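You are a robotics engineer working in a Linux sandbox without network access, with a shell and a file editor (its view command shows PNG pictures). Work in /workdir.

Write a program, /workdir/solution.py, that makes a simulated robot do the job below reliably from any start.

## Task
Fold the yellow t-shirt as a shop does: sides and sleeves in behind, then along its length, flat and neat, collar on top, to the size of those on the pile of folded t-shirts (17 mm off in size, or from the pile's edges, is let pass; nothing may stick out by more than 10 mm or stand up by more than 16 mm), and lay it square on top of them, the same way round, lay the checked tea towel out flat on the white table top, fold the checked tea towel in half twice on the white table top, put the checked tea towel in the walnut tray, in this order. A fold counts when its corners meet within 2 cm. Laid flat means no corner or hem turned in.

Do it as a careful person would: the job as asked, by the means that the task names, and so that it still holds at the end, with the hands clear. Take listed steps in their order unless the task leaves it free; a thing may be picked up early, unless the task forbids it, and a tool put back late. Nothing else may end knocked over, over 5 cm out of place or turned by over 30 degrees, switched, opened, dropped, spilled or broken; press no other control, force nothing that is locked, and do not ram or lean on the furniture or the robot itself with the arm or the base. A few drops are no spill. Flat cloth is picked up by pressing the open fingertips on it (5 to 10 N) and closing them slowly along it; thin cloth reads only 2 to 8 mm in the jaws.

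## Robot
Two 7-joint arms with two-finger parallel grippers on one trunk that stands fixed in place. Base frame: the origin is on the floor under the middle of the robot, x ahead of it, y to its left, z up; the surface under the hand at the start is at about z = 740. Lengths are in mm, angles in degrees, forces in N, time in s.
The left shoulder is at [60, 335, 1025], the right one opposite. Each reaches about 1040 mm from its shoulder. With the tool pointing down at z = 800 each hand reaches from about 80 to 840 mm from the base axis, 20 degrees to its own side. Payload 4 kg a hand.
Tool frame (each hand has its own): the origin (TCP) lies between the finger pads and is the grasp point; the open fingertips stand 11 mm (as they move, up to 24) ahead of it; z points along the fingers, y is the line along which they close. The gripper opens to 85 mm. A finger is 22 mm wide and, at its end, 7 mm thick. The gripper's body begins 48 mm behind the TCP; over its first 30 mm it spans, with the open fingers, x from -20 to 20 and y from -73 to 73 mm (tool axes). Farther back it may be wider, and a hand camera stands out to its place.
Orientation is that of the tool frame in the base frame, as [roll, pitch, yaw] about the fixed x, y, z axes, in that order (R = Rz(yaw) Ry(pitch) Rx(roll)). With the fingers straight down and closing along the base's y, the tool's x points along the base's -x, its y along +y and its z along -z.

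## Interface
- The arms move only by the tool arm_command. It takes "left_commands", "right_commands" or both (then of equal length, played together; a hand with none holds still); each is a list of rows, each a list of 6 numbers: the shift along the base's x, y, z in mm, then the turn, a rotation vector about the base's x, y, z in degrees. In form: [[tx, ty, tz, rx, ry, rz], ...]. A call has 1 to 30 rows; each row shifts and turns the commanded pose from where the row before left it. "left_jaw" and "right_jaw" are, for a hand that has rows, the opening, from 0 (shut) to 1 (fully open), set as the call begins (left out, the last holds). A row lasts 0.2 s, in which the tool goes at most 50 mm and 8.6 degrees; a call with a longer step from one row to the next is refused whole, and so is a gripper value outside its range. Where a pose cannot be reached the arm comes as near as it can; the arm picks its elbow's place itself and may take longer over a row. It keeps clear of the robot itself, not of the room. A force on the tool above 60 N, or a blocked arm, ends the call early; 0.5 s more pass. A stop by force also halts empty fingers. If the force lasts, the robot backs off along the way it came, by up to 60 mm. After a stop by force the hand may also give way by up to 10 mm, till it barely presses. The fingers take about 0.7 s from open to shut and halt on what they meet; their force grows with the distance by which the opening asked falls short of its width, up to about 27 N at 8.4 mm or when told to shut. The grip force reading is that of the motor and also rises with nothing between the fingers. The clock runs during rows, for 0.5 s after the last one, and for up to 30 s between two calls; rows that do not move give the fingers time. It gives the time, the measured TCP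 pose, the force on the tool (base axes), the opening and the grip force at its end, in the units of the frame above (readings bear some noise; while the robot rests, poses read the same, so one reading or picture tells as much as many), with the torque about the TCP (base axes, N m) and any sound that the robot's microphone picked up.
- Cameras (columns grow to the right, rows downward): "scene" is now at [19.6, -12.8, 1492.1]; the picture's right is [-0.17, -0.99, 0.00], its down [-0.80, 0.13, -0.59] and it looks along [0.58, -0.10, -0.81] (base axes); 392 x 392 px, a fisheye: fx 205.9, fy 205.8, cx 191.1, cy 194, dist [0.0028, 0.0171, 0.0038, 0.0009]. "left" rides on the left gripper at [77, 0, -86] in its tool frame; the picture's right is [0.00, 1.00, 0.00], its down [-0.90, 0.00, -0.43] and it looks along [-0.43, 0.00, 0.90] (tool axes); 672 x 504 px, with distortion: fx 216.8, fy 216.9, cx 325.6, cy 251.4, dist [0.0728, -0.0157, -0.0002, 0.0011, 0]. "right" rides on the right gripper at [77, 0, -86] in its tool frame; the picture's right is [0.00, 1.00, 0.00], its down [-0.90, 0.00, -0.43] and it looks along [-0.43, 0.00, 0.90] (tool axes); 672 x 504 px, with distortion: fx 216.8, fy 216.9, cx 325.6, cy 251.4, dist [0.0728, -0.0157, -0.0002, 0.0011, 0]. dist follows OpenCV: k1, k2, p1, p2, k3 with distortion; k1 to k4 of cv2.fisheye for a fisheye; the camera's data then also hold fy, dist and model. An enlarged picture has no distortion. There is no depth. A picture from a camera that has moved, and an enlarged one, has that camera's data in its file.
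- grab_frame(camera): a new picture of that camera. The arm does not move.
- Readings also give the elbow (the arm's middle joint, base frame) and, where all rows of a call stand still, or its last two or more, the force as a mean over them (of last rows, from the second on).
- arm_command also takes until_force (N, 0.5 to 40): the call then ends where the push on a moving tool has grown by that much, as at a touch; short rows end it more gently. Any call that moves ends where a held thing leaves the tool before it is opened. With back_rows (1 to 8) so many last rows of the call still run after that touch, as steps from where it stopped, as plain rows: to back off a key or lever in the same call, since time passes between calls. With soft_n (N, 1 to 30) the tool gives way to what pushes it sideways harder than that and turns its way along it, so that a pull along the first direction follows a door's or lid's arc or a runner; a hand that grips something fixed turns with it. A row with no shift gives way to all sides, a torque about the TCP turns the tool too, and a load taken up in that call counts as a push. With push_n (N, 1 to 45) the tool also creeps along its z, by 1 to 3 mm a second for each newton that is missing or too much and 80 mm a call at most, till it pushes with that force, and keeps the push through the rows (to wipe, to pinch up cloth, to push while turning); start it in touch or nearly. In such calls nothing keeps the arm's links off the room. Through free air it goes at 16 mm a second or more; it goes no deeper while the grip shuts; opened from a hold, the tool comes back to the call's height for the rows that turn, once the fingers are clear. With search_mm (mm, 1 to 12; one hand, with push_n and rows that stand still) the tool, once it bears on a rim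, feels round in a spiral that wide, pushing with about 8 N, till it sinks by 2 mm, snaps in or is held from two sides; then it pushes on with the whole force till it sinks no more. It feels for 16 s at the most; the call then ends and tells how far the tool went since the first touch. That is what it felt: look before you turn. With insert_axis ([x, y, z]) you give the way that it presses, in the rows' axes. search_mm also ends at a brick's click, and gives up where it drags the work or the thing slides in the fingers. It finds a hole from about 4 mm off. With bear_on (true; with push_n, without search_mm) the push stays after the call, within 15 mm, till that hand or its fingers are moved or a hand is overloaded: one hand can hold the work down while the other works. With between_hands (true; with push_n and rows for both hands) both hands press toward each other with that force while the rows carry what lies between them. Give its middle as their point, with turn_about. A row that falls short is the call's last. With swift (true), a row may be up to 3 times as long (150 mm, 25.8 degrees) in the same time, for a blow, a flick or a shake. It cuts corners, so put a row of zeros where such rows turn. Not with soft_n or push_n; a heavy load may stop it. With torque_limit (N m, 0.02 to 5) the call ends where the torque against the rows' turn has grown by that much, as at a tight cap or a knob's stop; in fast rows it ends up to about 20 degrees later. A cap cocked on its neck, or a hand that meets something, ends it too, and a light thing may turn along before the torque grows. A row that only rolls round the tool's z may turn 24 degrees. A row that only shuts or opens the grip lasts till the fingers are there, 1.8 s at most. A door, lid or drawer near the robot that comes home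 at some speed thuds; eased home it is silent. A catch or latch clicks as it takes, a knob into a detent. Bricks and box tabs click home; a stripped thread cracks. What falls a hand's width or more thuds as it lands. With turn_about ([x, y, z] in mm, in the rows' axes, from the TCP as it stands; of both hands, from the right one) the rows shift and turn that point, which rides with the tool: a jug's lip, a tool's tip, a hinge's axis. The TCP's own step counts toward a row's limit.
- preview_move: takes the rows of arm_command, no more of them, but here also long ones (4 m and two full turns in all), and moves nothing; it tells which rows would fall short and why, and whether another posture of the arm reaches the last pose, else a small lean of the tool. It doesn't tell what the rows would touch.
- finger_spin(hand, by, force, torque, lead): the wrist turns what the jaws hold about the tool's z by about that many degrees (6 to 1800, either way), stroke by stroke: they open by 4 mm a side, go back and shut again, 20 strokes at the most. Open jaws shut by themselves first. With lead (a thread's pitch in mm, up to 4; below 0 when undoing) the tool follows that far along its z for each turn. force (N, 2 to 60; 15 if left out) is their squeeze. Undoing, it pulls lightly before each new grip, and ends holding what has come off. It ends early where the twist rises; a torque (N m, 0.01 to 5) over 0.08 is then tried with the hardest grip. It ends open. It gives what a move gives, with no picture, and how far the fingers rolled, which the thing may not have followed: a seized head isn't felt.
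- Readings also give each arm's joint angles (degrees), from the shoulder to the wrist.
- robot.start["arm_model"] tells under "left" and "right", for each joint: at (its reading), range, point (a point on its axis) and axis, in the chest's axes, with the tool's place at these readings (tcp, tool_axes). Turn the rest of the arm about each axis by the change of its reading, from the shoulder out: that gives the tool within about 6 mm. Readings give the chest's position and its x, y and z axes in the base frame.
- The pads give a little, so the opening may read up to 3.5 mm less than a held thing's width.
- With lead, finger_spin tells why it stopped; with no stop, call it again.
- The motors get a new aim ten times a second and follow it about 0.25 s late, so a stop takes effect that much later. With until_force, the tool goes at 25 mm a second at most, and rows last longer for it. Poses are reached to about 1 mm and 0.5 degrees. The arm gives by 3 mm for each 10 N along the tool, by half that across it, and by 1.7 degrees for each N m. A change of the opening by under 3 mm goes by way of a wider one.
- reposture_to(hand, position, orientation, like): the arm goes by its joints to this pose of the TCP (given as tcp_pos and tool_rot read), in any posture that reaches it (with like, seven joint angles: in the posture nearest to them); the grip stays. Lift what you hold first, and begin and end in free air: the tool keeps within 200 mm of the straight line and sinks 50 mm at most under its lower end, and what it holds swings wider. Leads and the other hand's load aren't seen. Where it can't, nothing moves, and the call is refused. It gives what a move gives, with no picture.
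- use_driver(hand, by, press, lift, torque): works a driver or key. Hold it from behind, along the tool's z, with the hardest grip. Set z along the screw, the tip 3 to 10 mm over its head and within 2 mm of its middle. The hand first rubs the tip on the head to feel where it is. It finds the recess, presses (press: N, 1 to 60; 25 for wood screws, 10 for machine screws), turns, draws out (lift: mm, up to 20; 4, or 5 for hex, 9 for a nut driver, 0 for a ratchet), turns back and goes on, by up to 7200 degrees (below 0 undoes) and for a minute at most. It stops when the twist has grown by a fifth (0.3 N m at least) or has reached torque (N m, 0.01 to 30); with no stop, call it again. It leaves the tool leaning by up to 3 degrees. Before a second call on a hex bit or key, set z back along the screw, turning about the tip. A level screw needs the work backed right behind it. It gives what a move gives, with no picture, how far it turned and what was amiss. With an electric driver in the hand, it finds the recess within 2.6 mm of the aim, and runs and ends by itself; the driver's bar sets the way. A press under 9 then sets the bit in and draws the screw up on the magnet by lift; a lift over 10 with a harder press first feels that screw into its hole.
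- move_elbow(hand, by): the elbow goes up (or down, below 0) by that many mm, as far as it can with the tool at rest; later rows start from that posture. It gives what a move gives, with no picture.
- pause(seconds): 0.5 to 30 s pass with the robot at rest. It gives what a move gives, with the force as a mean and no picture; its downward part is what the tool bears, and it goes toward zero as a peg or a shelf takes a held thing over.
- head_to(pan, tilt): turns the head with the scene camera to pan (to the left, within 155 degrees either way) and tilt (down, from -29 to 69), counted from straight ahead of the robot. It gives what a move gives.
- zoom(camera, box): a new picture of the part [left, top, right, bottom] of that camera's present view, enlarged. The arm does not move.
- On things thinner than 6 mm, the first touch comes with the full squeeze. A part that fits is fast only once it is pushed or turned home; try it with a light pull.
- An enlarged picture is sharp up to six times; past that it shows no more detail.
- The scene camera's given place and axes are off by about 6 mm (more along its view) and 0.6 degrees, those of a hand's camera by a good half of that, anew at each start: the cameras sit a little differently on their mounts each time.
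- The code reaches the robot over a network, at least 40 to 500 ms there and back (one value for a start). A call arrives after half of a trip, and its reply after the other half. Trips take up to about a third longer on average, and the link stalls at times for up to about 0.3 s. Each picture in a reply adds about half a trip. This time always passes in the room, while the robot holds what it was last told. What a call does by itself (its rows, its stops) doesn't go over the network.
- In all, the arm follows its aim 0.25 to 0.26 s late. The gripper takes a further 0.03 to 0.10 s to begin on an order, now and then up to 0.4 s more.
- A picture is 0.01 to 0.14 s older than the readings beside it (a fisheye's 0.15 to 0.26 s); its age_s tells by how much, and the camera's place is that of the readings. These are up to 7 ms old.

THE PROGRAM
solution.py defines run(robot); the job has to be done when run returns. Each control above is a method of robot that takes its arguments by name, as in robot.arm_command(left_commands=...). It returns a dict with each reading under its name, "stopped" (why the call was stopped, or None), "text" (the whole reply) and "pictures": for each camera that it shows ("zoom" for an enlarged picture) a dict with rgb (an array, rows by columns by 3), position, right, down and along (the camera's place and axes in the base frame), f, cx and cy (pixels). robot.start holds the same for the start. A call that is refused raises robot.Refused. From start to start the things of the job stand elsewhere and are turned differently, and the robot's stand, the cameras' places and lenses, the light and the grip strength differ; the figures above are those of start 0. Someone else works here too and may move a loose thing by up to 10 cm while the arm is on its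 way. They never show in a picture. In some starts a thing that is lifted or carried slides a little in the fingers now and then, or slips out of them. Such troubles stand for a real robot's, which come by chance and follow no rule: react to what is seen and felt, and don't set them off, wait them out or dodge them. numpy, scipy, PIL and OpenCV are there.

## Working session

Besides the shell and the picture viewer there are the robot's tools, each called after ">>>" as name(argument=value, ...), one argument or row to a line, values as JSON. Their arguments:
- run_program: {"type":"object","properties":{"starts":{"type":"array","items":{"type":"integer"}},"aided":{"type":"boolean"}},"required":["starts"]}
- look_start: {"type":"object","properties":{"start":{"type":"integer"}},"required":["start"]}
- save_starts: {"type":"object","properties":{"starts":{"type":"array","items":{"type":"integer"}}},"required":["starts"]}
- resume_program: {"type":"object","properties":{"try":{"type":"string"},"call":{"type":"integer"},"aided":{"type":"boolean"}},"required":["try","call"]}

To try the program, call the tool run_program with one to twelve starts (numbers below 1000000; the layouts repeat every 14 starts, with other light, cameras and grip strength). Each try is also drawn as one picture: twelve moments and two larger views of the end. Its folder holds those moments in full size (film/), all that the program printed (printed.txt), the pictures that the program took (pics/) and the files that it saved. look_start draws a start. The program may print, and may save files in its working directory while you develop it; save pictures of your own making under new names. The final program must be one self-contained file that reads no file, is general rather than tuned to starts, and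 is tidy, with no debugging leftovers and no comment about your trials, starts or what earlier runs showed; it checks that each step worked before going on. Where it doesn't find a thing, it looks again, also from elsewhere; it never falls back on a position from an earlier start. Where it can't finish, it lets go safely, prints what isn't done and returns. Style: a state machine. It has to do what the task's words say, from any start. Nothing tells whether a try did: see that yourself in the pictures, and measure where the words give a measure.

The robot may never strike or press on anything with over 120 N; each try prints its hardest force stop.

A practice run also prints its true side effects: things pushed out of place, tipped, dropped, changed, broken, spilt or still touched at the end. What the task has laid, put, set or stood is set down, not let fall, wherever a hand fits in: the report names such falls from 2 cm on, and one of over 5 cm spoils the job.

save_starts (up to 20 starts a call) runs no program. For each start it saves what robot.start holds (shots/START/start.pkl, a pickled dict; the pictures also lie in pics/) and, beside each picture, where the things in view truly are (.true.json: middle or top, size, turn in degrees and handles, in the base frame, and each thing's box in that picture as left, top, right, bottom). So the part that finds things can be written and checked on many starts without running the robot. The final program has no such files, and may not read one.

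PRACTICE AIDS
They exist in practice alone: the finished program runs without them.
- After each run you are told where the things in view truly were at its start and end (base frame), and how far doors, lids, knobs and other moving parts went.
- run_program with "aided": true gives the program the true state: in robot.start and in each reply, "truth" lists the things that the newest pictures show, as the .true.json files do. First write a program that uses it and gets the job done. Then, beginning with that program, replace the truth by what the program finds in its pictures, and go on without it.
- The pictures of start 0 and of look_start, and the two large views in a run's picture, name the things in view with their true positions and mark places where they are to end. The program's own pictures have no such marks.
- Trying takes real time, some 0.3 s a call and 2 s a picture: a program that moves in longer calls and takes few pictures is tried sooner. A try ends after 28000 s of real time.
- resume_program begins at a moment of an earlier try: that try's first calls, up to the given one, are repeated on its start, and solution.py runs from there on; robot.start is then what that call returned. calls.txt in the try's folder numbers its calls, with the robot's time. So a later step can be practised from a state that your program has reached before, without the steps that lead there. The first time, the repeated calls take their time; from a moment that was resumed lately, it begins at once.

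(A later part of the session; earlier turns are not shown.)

```bash
cd /workdir && sed -n 1,330p src/g_job.py
```

```text
# ---------------------------------------------------------------- the job

class Job:
    """The state machine. A state is a method that looks, acts and names the next state."""

    # state: (how often it may be entered, what follows a setback, what follows if it is out of reach)
    STATES = {
        "survey": (3, "survey", "survey"),
        "park_tray": (16, "park_tray", "park_tray"),
        "spread_shirt": (40, "spread_shirt", "spread_shirt"),
        "lift_shirt": (24, "spread_shirt", "shake_out_shirt"),
        "shake_out_shirt": (8, "spread_shirt", "spread_shirt"),
        "fold_first_side": (8, "spread_shirt", "lift_shirt"),
        "fold_second_side": (8, "fold_second_side", "shake_out_shirt"),
        "fetch_pile": (12, "fetch_pile", "clear_pile"),
        "fold_onto_pile": (6, "fetch_pile", "clear_pile"),
        "check_shirt": (6, "clear_pile", "clear_pile"),
        "clear_pile": (10, "clear_pile", "clear_pile"),
        "return_pile": (20, "return_pile", "return_pile"),
        "spread_towel": (90, "spread_towel", "spread_towel"),
        "lift_towel": (40, "spread_towel", "spread_towel"),
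        "smooth_towel": (30, "spread_towel", "spread_towel"),
        "shift_towel": (30, "spread_towel", "spread_towel"),
        "square_towel": (30, "spread_towel", "spread_towel"),
        "halve_towel": (10, "spread_towel", "lift_towel"),
        "smooth_crease": (10, "check_fold", "check_fold"),
        "check_fold": (40, "check_fold", "clear_tray"),
        "edge_towel": (50, "check_fold", "clear_tray"),
        "quarter_towel": (12, "check_fold", "clear_tray"),
        "fetch_tray": (20, "fetch_tray", "fetch_tray"),
        "load_tray": (8, "check_fold", "clear_tray"),
        "check_towel": (8, "clear_tray", "clear_tray"),
        "clear_tray": (12, "clear_tray", "park_tray"),
        "return_tray": (8, "return_tray", "return_tray"),
    }
    PATIENCE = 2100.0
    STEPS = ("fold the t-shirt and lay it on the pile", "put the pile back in its place",
             "lay the tea towel out flat", "fold the tea towel in half twice", "put the tea towel in the tray",
             "put the tray back in its place")
    STRIP_LENGTH, STRIP_WIDTHS, HEM_GAP = 446.0, np.array([178.0, 174.0]), 14.0
    COLLAR_HALF, TOW_HEIGHT = 230.0, 78.0
    EDGE_GRIP = 19.0
    HALVE_OPENING = 26
    # for each round of strokes: the least part of the towel's area, the most that a side and a corner may lack
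    WORTH_STROKING = ((0.865, 72, 30), (0.9, 55, 20), (0.92, 42, 17))

    def __init__(self, robot):
        self.arms = Arms(robot)
        self.bench = Bench(self.arms)
        self.visits = Counter()
        self.done = dict.fromkeys(self.STEPS, False)
        self.pile_home = self.tray_home = self.dock = None
        self.shirt = self.shirt_frame = self.packet_offset = None
        self.towel = None
        self.quartered = self.given_up = False
        self.last_held = np.empty((0, 2))
        self.best_area = 0.0
        self.tries = Counter()

    def run(self, state="survey"):
        while state != "finished":
            limit, after_setback, if_out_of_reach = self.STATES[state]
            self.visits[state] += 1
            out_of_time = state.startswith("lift") and self.arms.reading["time_s"] > self.PATIENCE
            if self.visits[state] > limit or out_of_time:
                state = self.give_up(state)
                continue
            try:
                state = getattr(self, state)()
            except Setback as setback:
                print(f"{state}: {setback}")
                self.bench.set_down()
                state = if_out_of_reach if isinstance(setback, OutOfReach) else after_setback
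        left = [step for step, done in self.done.items() if not done]
        print("Not done: " + "; ".join(left) if left else "The job is done.")

    def give_up(self, state):
        """Leave the rest undone, but put the pile and the tray back."""
        print(f"Giving up in {state}.")
        self.given_up = True
        if state in ("survey", "return_tray"):
            return "finished"
        return "return_tray" if state == "return_pile" else "return_pile"

    def may_try(self, what, times):
        self.tries[what] += 1
        return self.tries[what] <= times

    def mark(self, step, done=True):
        self.done[self.STEPS[step]] = done

    # -- making room

    def survey(self):
        bench = self.bench
        for hand in HANDS:
            self.arms.reset_posture(hand)
        bench.calibrate()
        view = bench.overview()
        self.tray_home = bench.see_tray(view)
        bench.pile_height = self.arms.feel_height(find_pile(view, bench.table, bench.pile_height).origin, 85) + 2
        self.arms.withdraw()
        self.pile_home = bench.see_pile(view)
        bench.choose_zone()
        self.dock = self.choose_dock()
        return "park_tray"

    def choose_dock(self):
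        """Where the pile is to stand for both hands to reach it, with room for the shirt before its collar."""
        pile, table = self.bench.pile, self.bench.table
        near, left = table.origin + table.size / [-2, 2]
        ahead = pile.size[0] / 2 + self.HEM_GAP + self.STRIP_LENGTH
        y = min(-170, left - 20 - ahead)
        way = y - pile.origin[1]
        leans = np.arange(-4.0, 13.0)
        arc = pile.origin[0] - way * np.tan(np.radians(wrap(pile.angle - 90) + leans) / 2)
        xs = arc + np.clip(near + 128 - arc, -way ** 2 / 2000, way ** 2 / 2000)
        best = np.argmin(abs(xs - ahead * np.sin(np.radians(leans)) - near - 130) + 3 * abs(leans))
        return Frame((xs[best], y), 90 + leans[best])

    def park_tray(self):
        """Slide the tray out of the room that the cloths and the pile need."""
        bench = self.bench
        tray = bench.see_tray()
        beside_dock = self.dock.moved(350, -90)
        areas = [bench.zone, Box(beside_dock.origin, beside_dock.angle, (480, 400))]
        areas += [Box(frame.origin, frame.angle, bench.pile.size + [90, 40])
                  for frame in steered(self.pile_home, self.dock, 4)]
        needed = np.vstack([resample(area.corners(-inset), 40) for area in areas
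                            for inset in np.arange(0, area.size.min() / 2, 90)])
        if bench.tray_clearance(np.r_[tray.origin, tray.angle][None], needed)[0] > -12 or not self.may_try("park", 4):
            del self.tries["park"]
            return "spread_towel" if self.packet_offset else "spread_shirt"
        places = bench.tray_places()
        places = places[bench.tray_room(places) > 10]
        cost = (norm(places - np.r_[tray.origin, tray.angle]) + 4 * np.maximum(0, 35 - bench.tray_room(places))
                + 25 * np.maximum(0, 5 - bench.tray_clearance(places, needed)))
        places = places[np.argsort(cost)]
        sides = np.sign(bench.zone.local(places[:, :2])[:, 1])
        bench.slide_tray([*places[sides == sides[0]][:48:6], *places[sides != sides[0]][:48:12]])
        return "park_tray"

    def clear_towel_away(self, far):
        """Slide the heaped towel beside the working strip, and with far into the table's far corner."""
        bench = self.bench
        if "towel" not in bench.cloth_borders:
            return False
        heap = bounding_box(bench.cloth_borders["towel"], 0)
        middle = heap.origin - [12, 0]
        edge = bench.table.corners(-15)[0] - heap.size / 2
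        goal = np.minimum(bench.spot(570, 235 + heap.size[1] / 2), edge)
        goal = np.array([goal[0] if far else middle[0], max(goal[1], min(middle[1], edge[1]))])
        if norm(goal - middle) < (90 if far else 35):
            return False
        bench.shift_heap(middle, goal)
        bench.overview()
        return True

    # -- the shirt

    def see_shirt(self, floor=0.0, thickness=5.0):
        self.shirt = Shirt(*self.bench.look("shirt"), floor, thickness)
        return self.shirt

    def spread_shirt(self):
        """See whether the shirt lies flat and face up."""
        if self.visits["spread_shirt"] == 1:
            self.clear_towel_away(far=False)
        shirt = self.see_shirt()
        if shirt.area > 1.15e5 and shirt.print_shows:
            self.shirt_frame = whole = shirt.fit(*PATTERN)
            if (shirt.match(whole, "chest") > 0.5 and shirt.match(whole, "hem", "waist") > 0.25
                    and shirt.match(whole, "shoulder", "collar") > 0.1):
                del self.tries["shirt lift"]
                return "fold_first_side"
        return "lift_shirt" if self.may_try("shirt lift", 7) else "shake_out_shirt"

    def lift_shirt(self):
        """Lift the shirt by its shoulders if they show, else by its tips, and lay it down trailing."""
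        shirt = self.shirt
        top = shirt.fit("collar", "shoulder", "chest") if shirt.area > 6e4 else None
        if top and shirt.match(top, "collar") + shirt.match(top, "shoulder") > 1.0:
            outward = top.axes[0]
            grips = [(shirt.closest(top.world([396, 130 * sign])) - 16 * outward, top.angle) for sign in (1, -1)]
            with contextlib.suppress(OutOfReach):
                self.bench.lift_and_lay(grips, lambda span: (385, 275, 0), outward=outward,
                                        turn_over=not shirt.print_shows, opening=34)
                return "spread_shirt"
        self.lift_by_tips(Cloth(shirt.view, shirt.view.opened(shirt.mask, 9)))
        return "spread_shirt"

    def lift_by_tips(self, heap):
        """Lift a cloth by its near left and near right tips; draw them apart first if they lie to one side."""
        bench = self.bench
        grips = [heap.tip_grip(heap.extreme(ray(way)), 18) for way in (140, -112)]
        for hand, (point, _) in zip(HANDS, grips):
            if SIDE[hand] * bench.zone.local(point)[1] < 20:
                return bench.draw(point, bench.spot(350, 100 * SIDE[hand]))
        try:
            bench.lift_and_lay(grips, lambda span: (390, 280, 0), opening=44)
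        except OutOfReach:
            bench.draw(grips[1][0], bench.spot(300, -170))

    def shake_out_shirt(self):
        """Hang the shirt from one end, so that all its folds fall open."""
        shirt = self.see_shirt()
        way = self.shirt_frame.axes[0] if self.shirt_frame else ray(90)
        del self.tries["shirt lift"]
        self.bench.trail_out(shirt.tip_grip(shirt.extreme(way), 20), 460)
        return "spread_shirt"

    def side_crease(self, frame, asides):
        """The two points, at hem and shoulder, by which a side is folded under."""
        return np.array([frame.world([self.shirt.crossing(frame, asides[0])[0] + 17, asides[0]]),
                         frame.world([self.shirt.crossing(frame, asides[1])[1] - 19, asides[1]])])

    def fold_first_side(self):
        """Hang the shirt from one side's crease and lay it down in line with the pile's dock."""
        frame = self.shirt_frame
        neck = self.shirt.refine(frame, np.vstack([pattern_edge("collar"), pattern_edge("shoulder")])).world([410, 0])
        frame = Frame(frame.origin, heading(neck - frame.origin))
        if self.clear_towel_away(far=True):
            self.clear_towel_away(far=True)
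        points = self.side_crease(frame, self.STRIP_WIDTHS / 2 + 3)
        self.shirt_frame = self.dock.moved(self.bench.pile.size[0] / 2 + self.HEM_GAP + 5)
        crease, span = between(points, frame.angle + 90)
        goal, _ = between(self.shirt_frame.world(frame.local(points)), self.shirt_frame.angle + 90)
        self.bench.fold_under(crease, span, goal.moved(-12), 310, stretch=4)
        return "fold_second_side"

    def fold_second_side(self):
        """Lift the other crease till side and sleeve hang, and lay it down again with them behind."""
        shirt, frame = self.see_shirt(), self.shirt_frame
        edge, stray = shirt.side(frame, 1)
        size = bounding_box(shirt.border, frame.angle).size
        self.note("first side", np.polyval(edge, [15, 400]), stray, size, shirt.area)
        if size[1] < self.STRIP_WIDTHS[1] + 25:
            return "fetch_pile"
        if self.fault(not shirt.print_shows or stray > 14 or abs(size[0] - self.STRIP_LENGTH) > 35
                      or abs(np.polyval(edge, [15, 400]) - self.STRIP_WIDTHS / 2).max() > 25, "first side fold"):
            return "shake_out_shirt"
        points = self.side_crease(frame, np.polyval(edge, [15, 400]) - self.STRIP_WIDTHS - 3)
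        crease, span = between(points, frame.angle - 90)
        lift = [(crease, along, height, 0) for along, height in ((0, 2), (-60, 110), (-165, 172), (-150, 135))]
        self.bench.carry(lift + laying(crease.moved(-12), 7, 28), span, stretch=4)
        return "fetch_pile"

    def fetch_pile(self):
        """Check the strip that the shirt now is, and push the pile up to its hem."""
        bench = self.bench
        shirt = self.see_shirt(thickness=10)
        strip = shirt.folded_box(self.shirt_frame)
        (left, left_stray), (right, right_stray) = (shirt.side(strip, sign) for sign in (1, -1))
        widths = np.polyval(left - right, [-200, 180])
        self.note("strip", strip.origin, strip.angle, strip.size, widths, left_stray, right_stray)
        if self.fault(not shirt.print_shows or abs(strip.size[0] - self.STRIP_LENGTH) > 30
                      or max(left_stray, right_stray) > 14 or abs(widths - self.STRIP_WIDTHS).max() > 24, "strip"):
            return "clear_pile"
        self.shirt_frame = strip
        pile = bench.see_pile()
        goal = strip.moved(-strip.size[0] / 2 - self.HEM_GAP - pile.size[0] / 2)
        if pile.local(goal.origin)[0] > 25:
            bench.push_pile(goal)
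            pile = bench.see_pile()
        self.note("pile", goal.local(pile.origin), pile.angle - goal.angle)
        return "fetch_pile" if pile.local(goal.origin)[0] > 40 else "fold_onto_pile"

    def fold_onto_pile(self):
        """Tow the strip by its middle, low over its own hem half, which rolls under, and onto the pile."""
        strip, pile, floor = self.shirt_frame, self.bench.pile, self.bench.pile_height
        crease = strip.moved(strip.size[0] / 2 - self.COLLAR_HALF, turn=180)
        sides = self.shirt.crossing(crease.moved(0, turn=90), 0)
        crease = crease.moved(0, np.mean(sides))
        goal = pile.moved(12 - pile.size[0] / 2, turn=180)
        high = self.TOW_HEIGHT
        tow = [(crease.toward(goal, part), 0, height, 0) for part, height in
               ((0, 2), (0.06, 0.65 * high), (0.22, high), (0.5, high + 10), (0.66, floor + 20 + 0.55 * high))]
        self.bench.carry(tow + laying(goal, floor + 11, 20), np.ptp(sides) - 42, opening=44, settle=4)
        self.arms.withdraw()
        with contextlib.suppress(OutOfReach):
            self.bench.pat(pile.world([[-88, 60], [-88, -60]]), pile.angle, floor + 12)
        return "check_shirt"

    def check_shirt(self):
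        """Measure the folded shirt against the pile under it."""
        bench, pile = self.bench, self.bench.pile
        shirt = self.see_shirt(bench.pile_height, 22)
        view, box, local = shirt.view, shirt.folded_box(pile), pile.local(shirt.border)
        half = pile.size / 2 + [6, 4]
        (left, left_stray), (right, right_stray) = (shirt.side(pile, sign) for sign in (1, -1))
        ends = np.array([local[:, 0].max(), -local[:, 0].min()]) - half[0]
        sides = np.array([np.polyval(left, [-90, 80]), -np.polyval(right, [-90, 80])]) - half[1]
        off = max(abs(ends).max(), abs(sides).max(), abs(ends.sum()), abs(sides.sum(axis=0)).max())
        bare = view.area(view.opened(pile_colours(view, bench.table), 4) & (pile.beyond(view.points) > 38))
        self.note("packet", ends, sides, left_stray, right_stray, bare)
        if self.fault(not shirt.print_shows or off > 18 or max(left_stray, right_stray) > 10 or bare > 1500,
                      "folded shirt"):
            return "clear_pile"
        self.mark(0)
        self.packet_offset = (*box.local(pile.origin), pile.angle - box.angle)
        return "return_pile"

    def clear_pile(self):
        """Get a shirt that is to be folded anew off the pile."""
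        bench, shirt = self.bench, self.see_shirt()
        if bench.pile.beyond(np.vstack([shirt.border, shirt.centre])).min() > 0:
            return "return_pile"
        bench.lift_off(shirt, bench.pile, bench.pile_height + 15)
        return "clear_pile"

    def return_pile(self):
        bench = self.bench
        if self.packet_offset:
            under = self.see_shirt(bench.pile_height, 22).folded_box(bench.pile).moved(*self.packet_offset)
            bench.pile = Box(under.origin, under.angle, bench.pile.size)
        else:
            bench.see_pile()
        miss = bench.pile.local(self.pile_home.origin)
        self.note("pile from home", miss, bench.pile.angle - self.pile_home.angle)
        if abs(miss[0]) > 15 and self.may_try("push", 4):
            bench.push_pile(self.pile_home)
            bench.pile = self.pile_home
            return "return_pile"
        del self.tries["push"]
        self.mark(1, norm(miss) < 40)
        if self.given_up:
            return "return_tray"
        return "spread_towel" if self.packet_offset else "shake_out_shirt"

    # -- the towel
```

```bash
cd /workdir && sed -n 330,620p src/g_job.py
```

```text
    # -- the towel

    def see_towel(self):
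        self.towel = Towel(*self.bench.look("towel"), self.bench.table)
        return self.towel

    def see_folded_towel(self):
        view, mask = self.bench.look("towel")
        self.towel = Towel(view, bright_part(view, mask), self.bench.table, 4)
        return self.towel

    def lies_open(self, least_area, shortfall, corner_loss):
        towel = self.towel
        return (towel.area > least_area * TOWEL_SIZE.prod() and (TOWEL_SIZE - towel.side_lengths()).max() < shortfall
                and towel.corner_losses().max() < corner_loss)

    def needed_shift(self):
        """What takes the open towel wholly onto the table and leaves room for the hands round it."""
        overhang = self.bench.spot(0)[0] - self.towel.border[:, 0].min()
        room, thing = self.bench.room(self.towel.border)
        side = np.sign(self.towel.centre[1] - thing.origin[1])
        return np.array([(2 * overhang + 50) * (overhang > -8), side * (95 - room) * (room < 62)])

    def spread_towel(self):
        """Choose what the towel needs next to lie flat and square. Handling curls its corners, which is allowed for."""
        towel = self.see_towel()
        curl, stroked = min(self.tries["open lift"], 7), self.tries["stroke"]
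        flat = self.lies_open(0.938 - 0.002 * curl, 21 + 2 * curl, 13 + curl)
        self.mark(2, flat and self.lies_open(0.93, 28, 17) and self.bench.table.beyond(towel.border).max() < 0)
        if not self.lies_open(*self.WORTH_STROKING[0]):
            return "lift_towel"
        if self.needed_shift().any() and self.may_try("shift", 2):
            return "shift_towel"
        if not stroked or not flat and any(self.lies_open(*limits) for limits in self.WORTH_STROKING[stroked:]):
            return "smooth_towel"
        if flat and abs(towel.skew()) > 8 and self.may_try("square", 2):
            return "square_towel"
        return "halve_towel" if flat and abs(towel.skew()) < 17 else "lift_towel"

    def lift_towel(self):
        """Lift the towel by a hem if one shows, else by two tips, else by one, and lay it down trailing."""
        towel, tries = self.towel, self.tries
        nearly_open = towel.area > 0.85 * TOWEL_SIZE.prod()
        tries["idle lift"] = 0 if towel.area > 1.04 * self.best_area or nearly_open else tries["idle lift"] + 1
        tries["open lift"] += nearly_open
        tries["stroke"] = tries["shift"] = tries["square"] = 0
        self.best_area = 0 if nearly_open else max(self.best_area, towel.area)
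        depth = 21 + 20 * min(tries["idle lift"], 2)
        lifts = self.sound_sides() if nearly_open else self.hems_and_tips() if tries["idle lift"] < 3 else ()
        for (ends, is_hem), slack in itertools.product(lifts, (16, 50)):
            with contextlib.suppress(OutOfReach):
                self.note("lift", is_hem, ends)
                self.last_held = self.bench.lift_and_lay(
                    self.hem_grips(ends) if is_hem else [towel.tip_grip(end, depth) for end in ends],
                    functools.partial(self.towel_bed, is_hem),
                    outward=np.mean(ends, axis=0) - towel.centre, opening=38, release=24,
                    slack=slack if is_hem else 50, wipe=is_hem)
                return "spread_towel"
        tip = max(towel.tips(), default=0,
                  key=lambda i: towel.corner_likeness(i) + norm(towel.border[i] - towel.centre) / 300
                  - max(0, towel.border[i][0] - 780) / 150)
        self.note("trail", towel.border[tip])
        self.last_held, self.best_area, tries["idle lift"] = np.empty((0, 2)), 0, 0
        self.bench.trail_out(towel.tip_grip(towel.border[tip], 20), 470)
        return "spread_towel"

    def towel_bed(self, by_hem, span):
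        """How far the towel hangs from hands this far apart, and where it has room all round: depth, side."""
        length = np.interp(span, [270, 370, 470], [425, 300, 270])
        return length, min(265, length / 2 + (60 if by_hem else 120)), max(20 - self.bench.spot(0)[1], span / 2 - 142)

    def hem_grips(self, ends):
        """Pinches across a hem; after a lift that opened nothing farther in, where they take the top layer alone."""
        along = unit(ends[1] - ends[0])
        inset = (32, 40) if self.tries["idle lift"] else (19, 13)
        return [(end + inset[0] * sign * along + inset[1] * left_of(along), heading(along) + 90)
                for end, sign in zip(ends, (1, -1))]

    def just_held(self, ends):
        return all((norm(self.last_held - end) < 75).any() for end in ends)

    def sound_sides(self):
        """The sides of a nearly open towel, the soundest first: what is turned in opens when it trails."""
        towel = self.towel
        short = np.maximum(0, (0.98 * TOWEL_SIZE - towel.side_lengths()).ravel())
        flaws = np.maximum(0, towel.corner_losses()) + 0.3 * (short + np.roll(short, 1))
        sides = np.stack([towel.corners, np.roll(towel.corners, -1, axis=0)], axis=1)
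        facing_robot = unit(sides.mean(axis=1) - towel.centre)[:, 0] < -0.5
        cost = flaws + np.roll(flaws, -1) + 0.5 * short + 20 * facing_robot + [25 * self.just_held(s) for s in sides]
        return [(ends, True) for ends in sides[np.argsort(cost)]]

    def hems_and_tips(self):
        """(two points, whether they end a hem) to lift the towel by, most promising first."""
        towel = self.towel
        hems = [(ends, True) for score, *ends in towel.hems() if score > 0.45 and not self.just_held(ends)]
        corner = {tip: towel.corner_likeness(tip) for tip in towel.tips()}
        pairs = []
        for i, j in itertools.combinations(corner, 2):
            ends = towel.border[[i, j]]
            if norm(ends[0] - ends[1]) > 150 and not self.just_held(ends):
                pairs.append((norm(ends[0] - ends[1]) + 150 * (corner[i] + corner[j]), ends))
        tips = [(ends, False) for score, ends in sorted(pairs, key=lambda pair: -pair[0]) if score > 330]
        return hems[:3] + tips[:2]

    def stroke_side(self, ends, lead_in, overrun, height=3.0):
        """Stroke along a side of the towel, from so far before its ends to so far beyond them."""
        out = unit(ends - ends[::-1])
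        inward = left_of(out[1])
        starts = np.array([self.towel.closest(point) for point in ends - lead_in * out]) + 13 * inward
        overruns = np.array([[min(overrun, self.bench.room(end)[0] - 55)] for end in ends])
        if overruns.min() > 0:
            with contextlib.suppress(OutOfReach):
                self.bench.stroke_out(strokes(starts, ends + overruns * out + 8 * inward - starts, height))
        if abs(out[0, 0]) > 0.5:
            self.arms.withdraw()

    def smooth_towel(self):
        """Stroke along the long hems out over the corners; after that along the hems that fall short."""
        towel = self.towel
        shortfalls = np.maximum(0, (0.985 * TOWEL_SIZE - towel.side_lengths()).ravel())
        for hem in (0, 2) if self.may_try("stroke", 1) else np.flatnonzero(shortfalls >= min(8, shortfalls.max())):
            self.note("stroke", hem)
            self.stroke_side(towel.corners[[hem, (hem + 1) % 4]], 50 if hem % 2 else 95, 20 + shortfalls[hem] / 2)
        return "spread_towel"

    def shift_towel(self):
        """Draw the open towel along the table by its leading corners."""
        towel, shift = self.towel, self.needed_shift()
        leading = towel.corners[np.argsort(towel.corners @ shift)[2:]]
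        self.bench.tug(strokes(leading + 0.2 * (towel.centre - leading), shift))
        return "spread_towel"

    def square_towel(self):
        """Draw one long hem of a skewed towel along itself."""
        towel = self.towel
        ends = min(towel.corners[:2], towel.corners[2:], key=lambda hem: norm(hem.mean(axis=0)))
        out = unit(ends - ends[::-1])
        self.bench.tug(strokes(ends - 40 * out + 14 * left_of(out[1]), 0.7 * towel.skew() * out[1]))
        return "spread_towel"

    def halve_towel(self):
        """Hang the towel from its middle and draw it onto the table doubled."""
        bench, towel = self.bench, self.towel
        self.best_area, self.tries["side grip"] = 0.55 * TOWEL_SIZE.prod(), 0
        lengthwise, crosswise = unit([[1, -1, -1, 1], [1, 1, -1, -1]] @ towel.corners)
        middle = Frame(towel.corners.mean(axis=0), heading(left_of(lengthwise) + crosswise))
        crease, span = between(middle.world(np.c_[towel.crossing(middle, 0), [0, 0]]), heading(middle.origin))
        goal = Frame(bench.spot(50 + TOWEL_SIZE[0] / 2), 0)
        bench.fold_under(crease, span - 32, goal, TOWEL_SIZE[0] / 2, release=6, opening=self.HALVE_OPENING, wipe=True)
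        return "smooth_crease"

    def smooth_crease(self):
        """Stroke out the ends of the crease, where they were pinched."""
        towel = self.see_folded_towel()
        self.stroke_side(np.array([towel.extreme(ray(way)) for way in (-45, 45)]), 52, 18, 7)
        return "check_fold"

    def folded_size(self):
        """How deep and how wide the folded towel is when it lies ready at the table's edge."""
        return TOWEL_SIZE[::-1] / [1 + self.quartered, 2]

    def slide_towel(self, depth):
        """Slide the folded towel till it lies square to the table's edge with its near end at that depth.

        Returns False if it lies so already. The near end may droop, so it is reckoned from the far one.
        """
        box, size = self.towel.box, self.folded_size() - 2
        angle = 30 + wrap(box.angle + 90 * self.quartered - 30, 180)
        here = Frame(box.origin, angle).moved((box.size[int(self.quartered)] - size[0]) / 2)
        goal = Frame((self.bench.spot(depth + size[0] / 2)[0], here.origin[1]), 0)
        self.note("beyond", goal.origin[0] - here.origin[0], angle * 10)
        if abs(angle) < 1.7 and norm(goal.origin - here.origin) < 4.5:
            return False
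        points = (size / 2 - [52, 26]) * np.array([[1 if angle > 45 else -1, 1], [-1, -1]])
        frames = [here.toward(goal, part) for part in np.linspace(0, 1, 2 + round(abs(angle) / 15))]
        self.bench.tug([[pose(frame.world(point), 5 + 3 * self.quartered, frame.angle + 90) for frame in frames]
                        for point in points])
        return True

    def check_fold(self):
        """See that the layers lie on each other: a corner that missed would make the outline larger."""
        towel = self.see_folded_towel()
        self.quartered = bool(towel.area < 0.36 * TOWEL_SIZE.prod())
        size = np.sort(self.folded_size())[::-1]
        excess = bounding_box(towel.border, towel.box.angle).size - size
        self.note("folded?", towel.box.size - size, excess, towel.side_lengths() - size, towel.corner_losses())
        if self.fault(excess.max() > 18 or (towel.box.size - size).min() < -17
                      or self.bench.tray.beyond(towel.border).min() < 0 or self.tries["side grip"] > 3, "towel's fold"):
            return "clear_tray"
        self.mark(3, self.quartered)
        self.slide_towel(20 if abs(wrap(towel.box.angle + 90 * self.quartered, 180)) > 15 else self.overhang())
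        return "edge_towel"

    def overhang(self):
        return -32 if self.quartered else -21

    def side_grips(self):
        """The points before the table's edge at which the folded towel is taken, left and right."""
        edge = Frame(self.bench.spot(-self.EDGE_GRIP), 0)
        return edge.world([[0, self.towel.side(edge, sign, (20, 20))[0][1] - 21 * sign] for sign in (1, -1)])

    def tray_goal(self):
        return np.array([self.bench.spot(245)[0], self.towel.centre[1], 90])

    def tray_ready(self):
        tray = self.bench.tray
        return norm(tray.origin - self.tray_goal()[:2]) < 45 and abs(wrap(tray.angle - 90, 180)) < 4

    def edge_towel(self):
        """Slide the folded towel till its near end overhangs the table's edge."""
        self.see_folded_towel()
        if self.slide_towel(self.overhang()):
            return "edge_towel" if self.may_try("slide", 8) else "clear_tray"
        del self.tries["slide"]
        if not self.quartered:
            return "quarter_towel"
        return "load_tray" if self.tray_ready() else "fetch_tray"

    def quarter_towel(self):
        """Turn the overhanging end over onto the far one, corners onto corners."""
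        self.tries["side grip"] += 1
        towel, grips = self.towel, self.side_grips()
        crease = towel.box.origin[0] + (towel.box.size[0] - TOWEL_SIZE[1]) / 2
        slant = towel.side(Frame((0, 0), 0), 1, (15, 15))[0][0] * TOWEL_SIZE[1]
        self.bench.fold_over(grips, np.c_[2 * crease + 1 - grips[:, 0], grips[:, 1] + slant - [2, 0]])
        return "check_fold"

    def fetch_tray(self):
        """Slide the tray up behind the folded towel."""
        self.bench.see_tray()
        if self.tray_ready():
            return "edge_towel"
        self.bench.slide_tray([self.tray_goal()])
        return "fetch_tray"

    def load_tray(self):
        """Hang the towel from its last fold and lay it on the tray's floor."""
        self.tries["side grip"] += 1
        grips = self.side_grips()
        self.bench.lift_over_rim(grips, grips + self.bench.tray.origin - [68, 0] - grips.mean(axis=0))
        return "check_towel"

    def check_towel(self):
        """See that the towel lies within the tray's rims and is still folded."""
        tray = self.bench.see_tray()
        view, mask = self.bench.look("towel")
        border = Cloth(view, bright_part(view, mask), TRAY_FLOOR + 3, TRAY_FLOOR + 9).border
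        excess = bounding_box(border, fit_box(border).angle).size - TOWEL_SIZE / 2
        self.note("in tray?", tray.beyond(border).max(), excess)
        if self.fault(tray.beyond(border).max() > 0 or excess.max() > 18 or excess.min() < -30, "towel in the tray"):
            return "clear_tray"
        self.mark(4)
        return "return_tray"

    def clear_tray(self):
        """Get a towel that is to be folded anew off the tray."""
        bench, towel = self.bench, self.see_towel()
        self.mark(3, False)
        if bench.tray.beyond(towel.border).min() > 0:
            return "park_tray"
        bench.lift_off(towel, bench.tray, TRAY_HEIGHT)
        self.best_area = 0
        return "clear_tray"

    def return_tray(self):
        bench, home = self.bench, self.tray_home
        tray = bench.see_tray()
        self.note("tray from home", tray.origin - home.origin, wrap(tray.angle - home.angle, 180))
        if norm(tray.origin - home.origin) > 20 or abs(wrap(tray.angle - home.angle, 180)) > 10:
            bench.slide_tray([np.r_[home.origin, home.angle]])
            return "return_tray"
        self.mark(5)
        return "finished"

    def note(self, *values):
        pass

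    def fault(self, found, what):
        if found:
            print(f"The {what} is not neat; doing it again.")
        return found


def run(robot):
    Job(robot).run()
```

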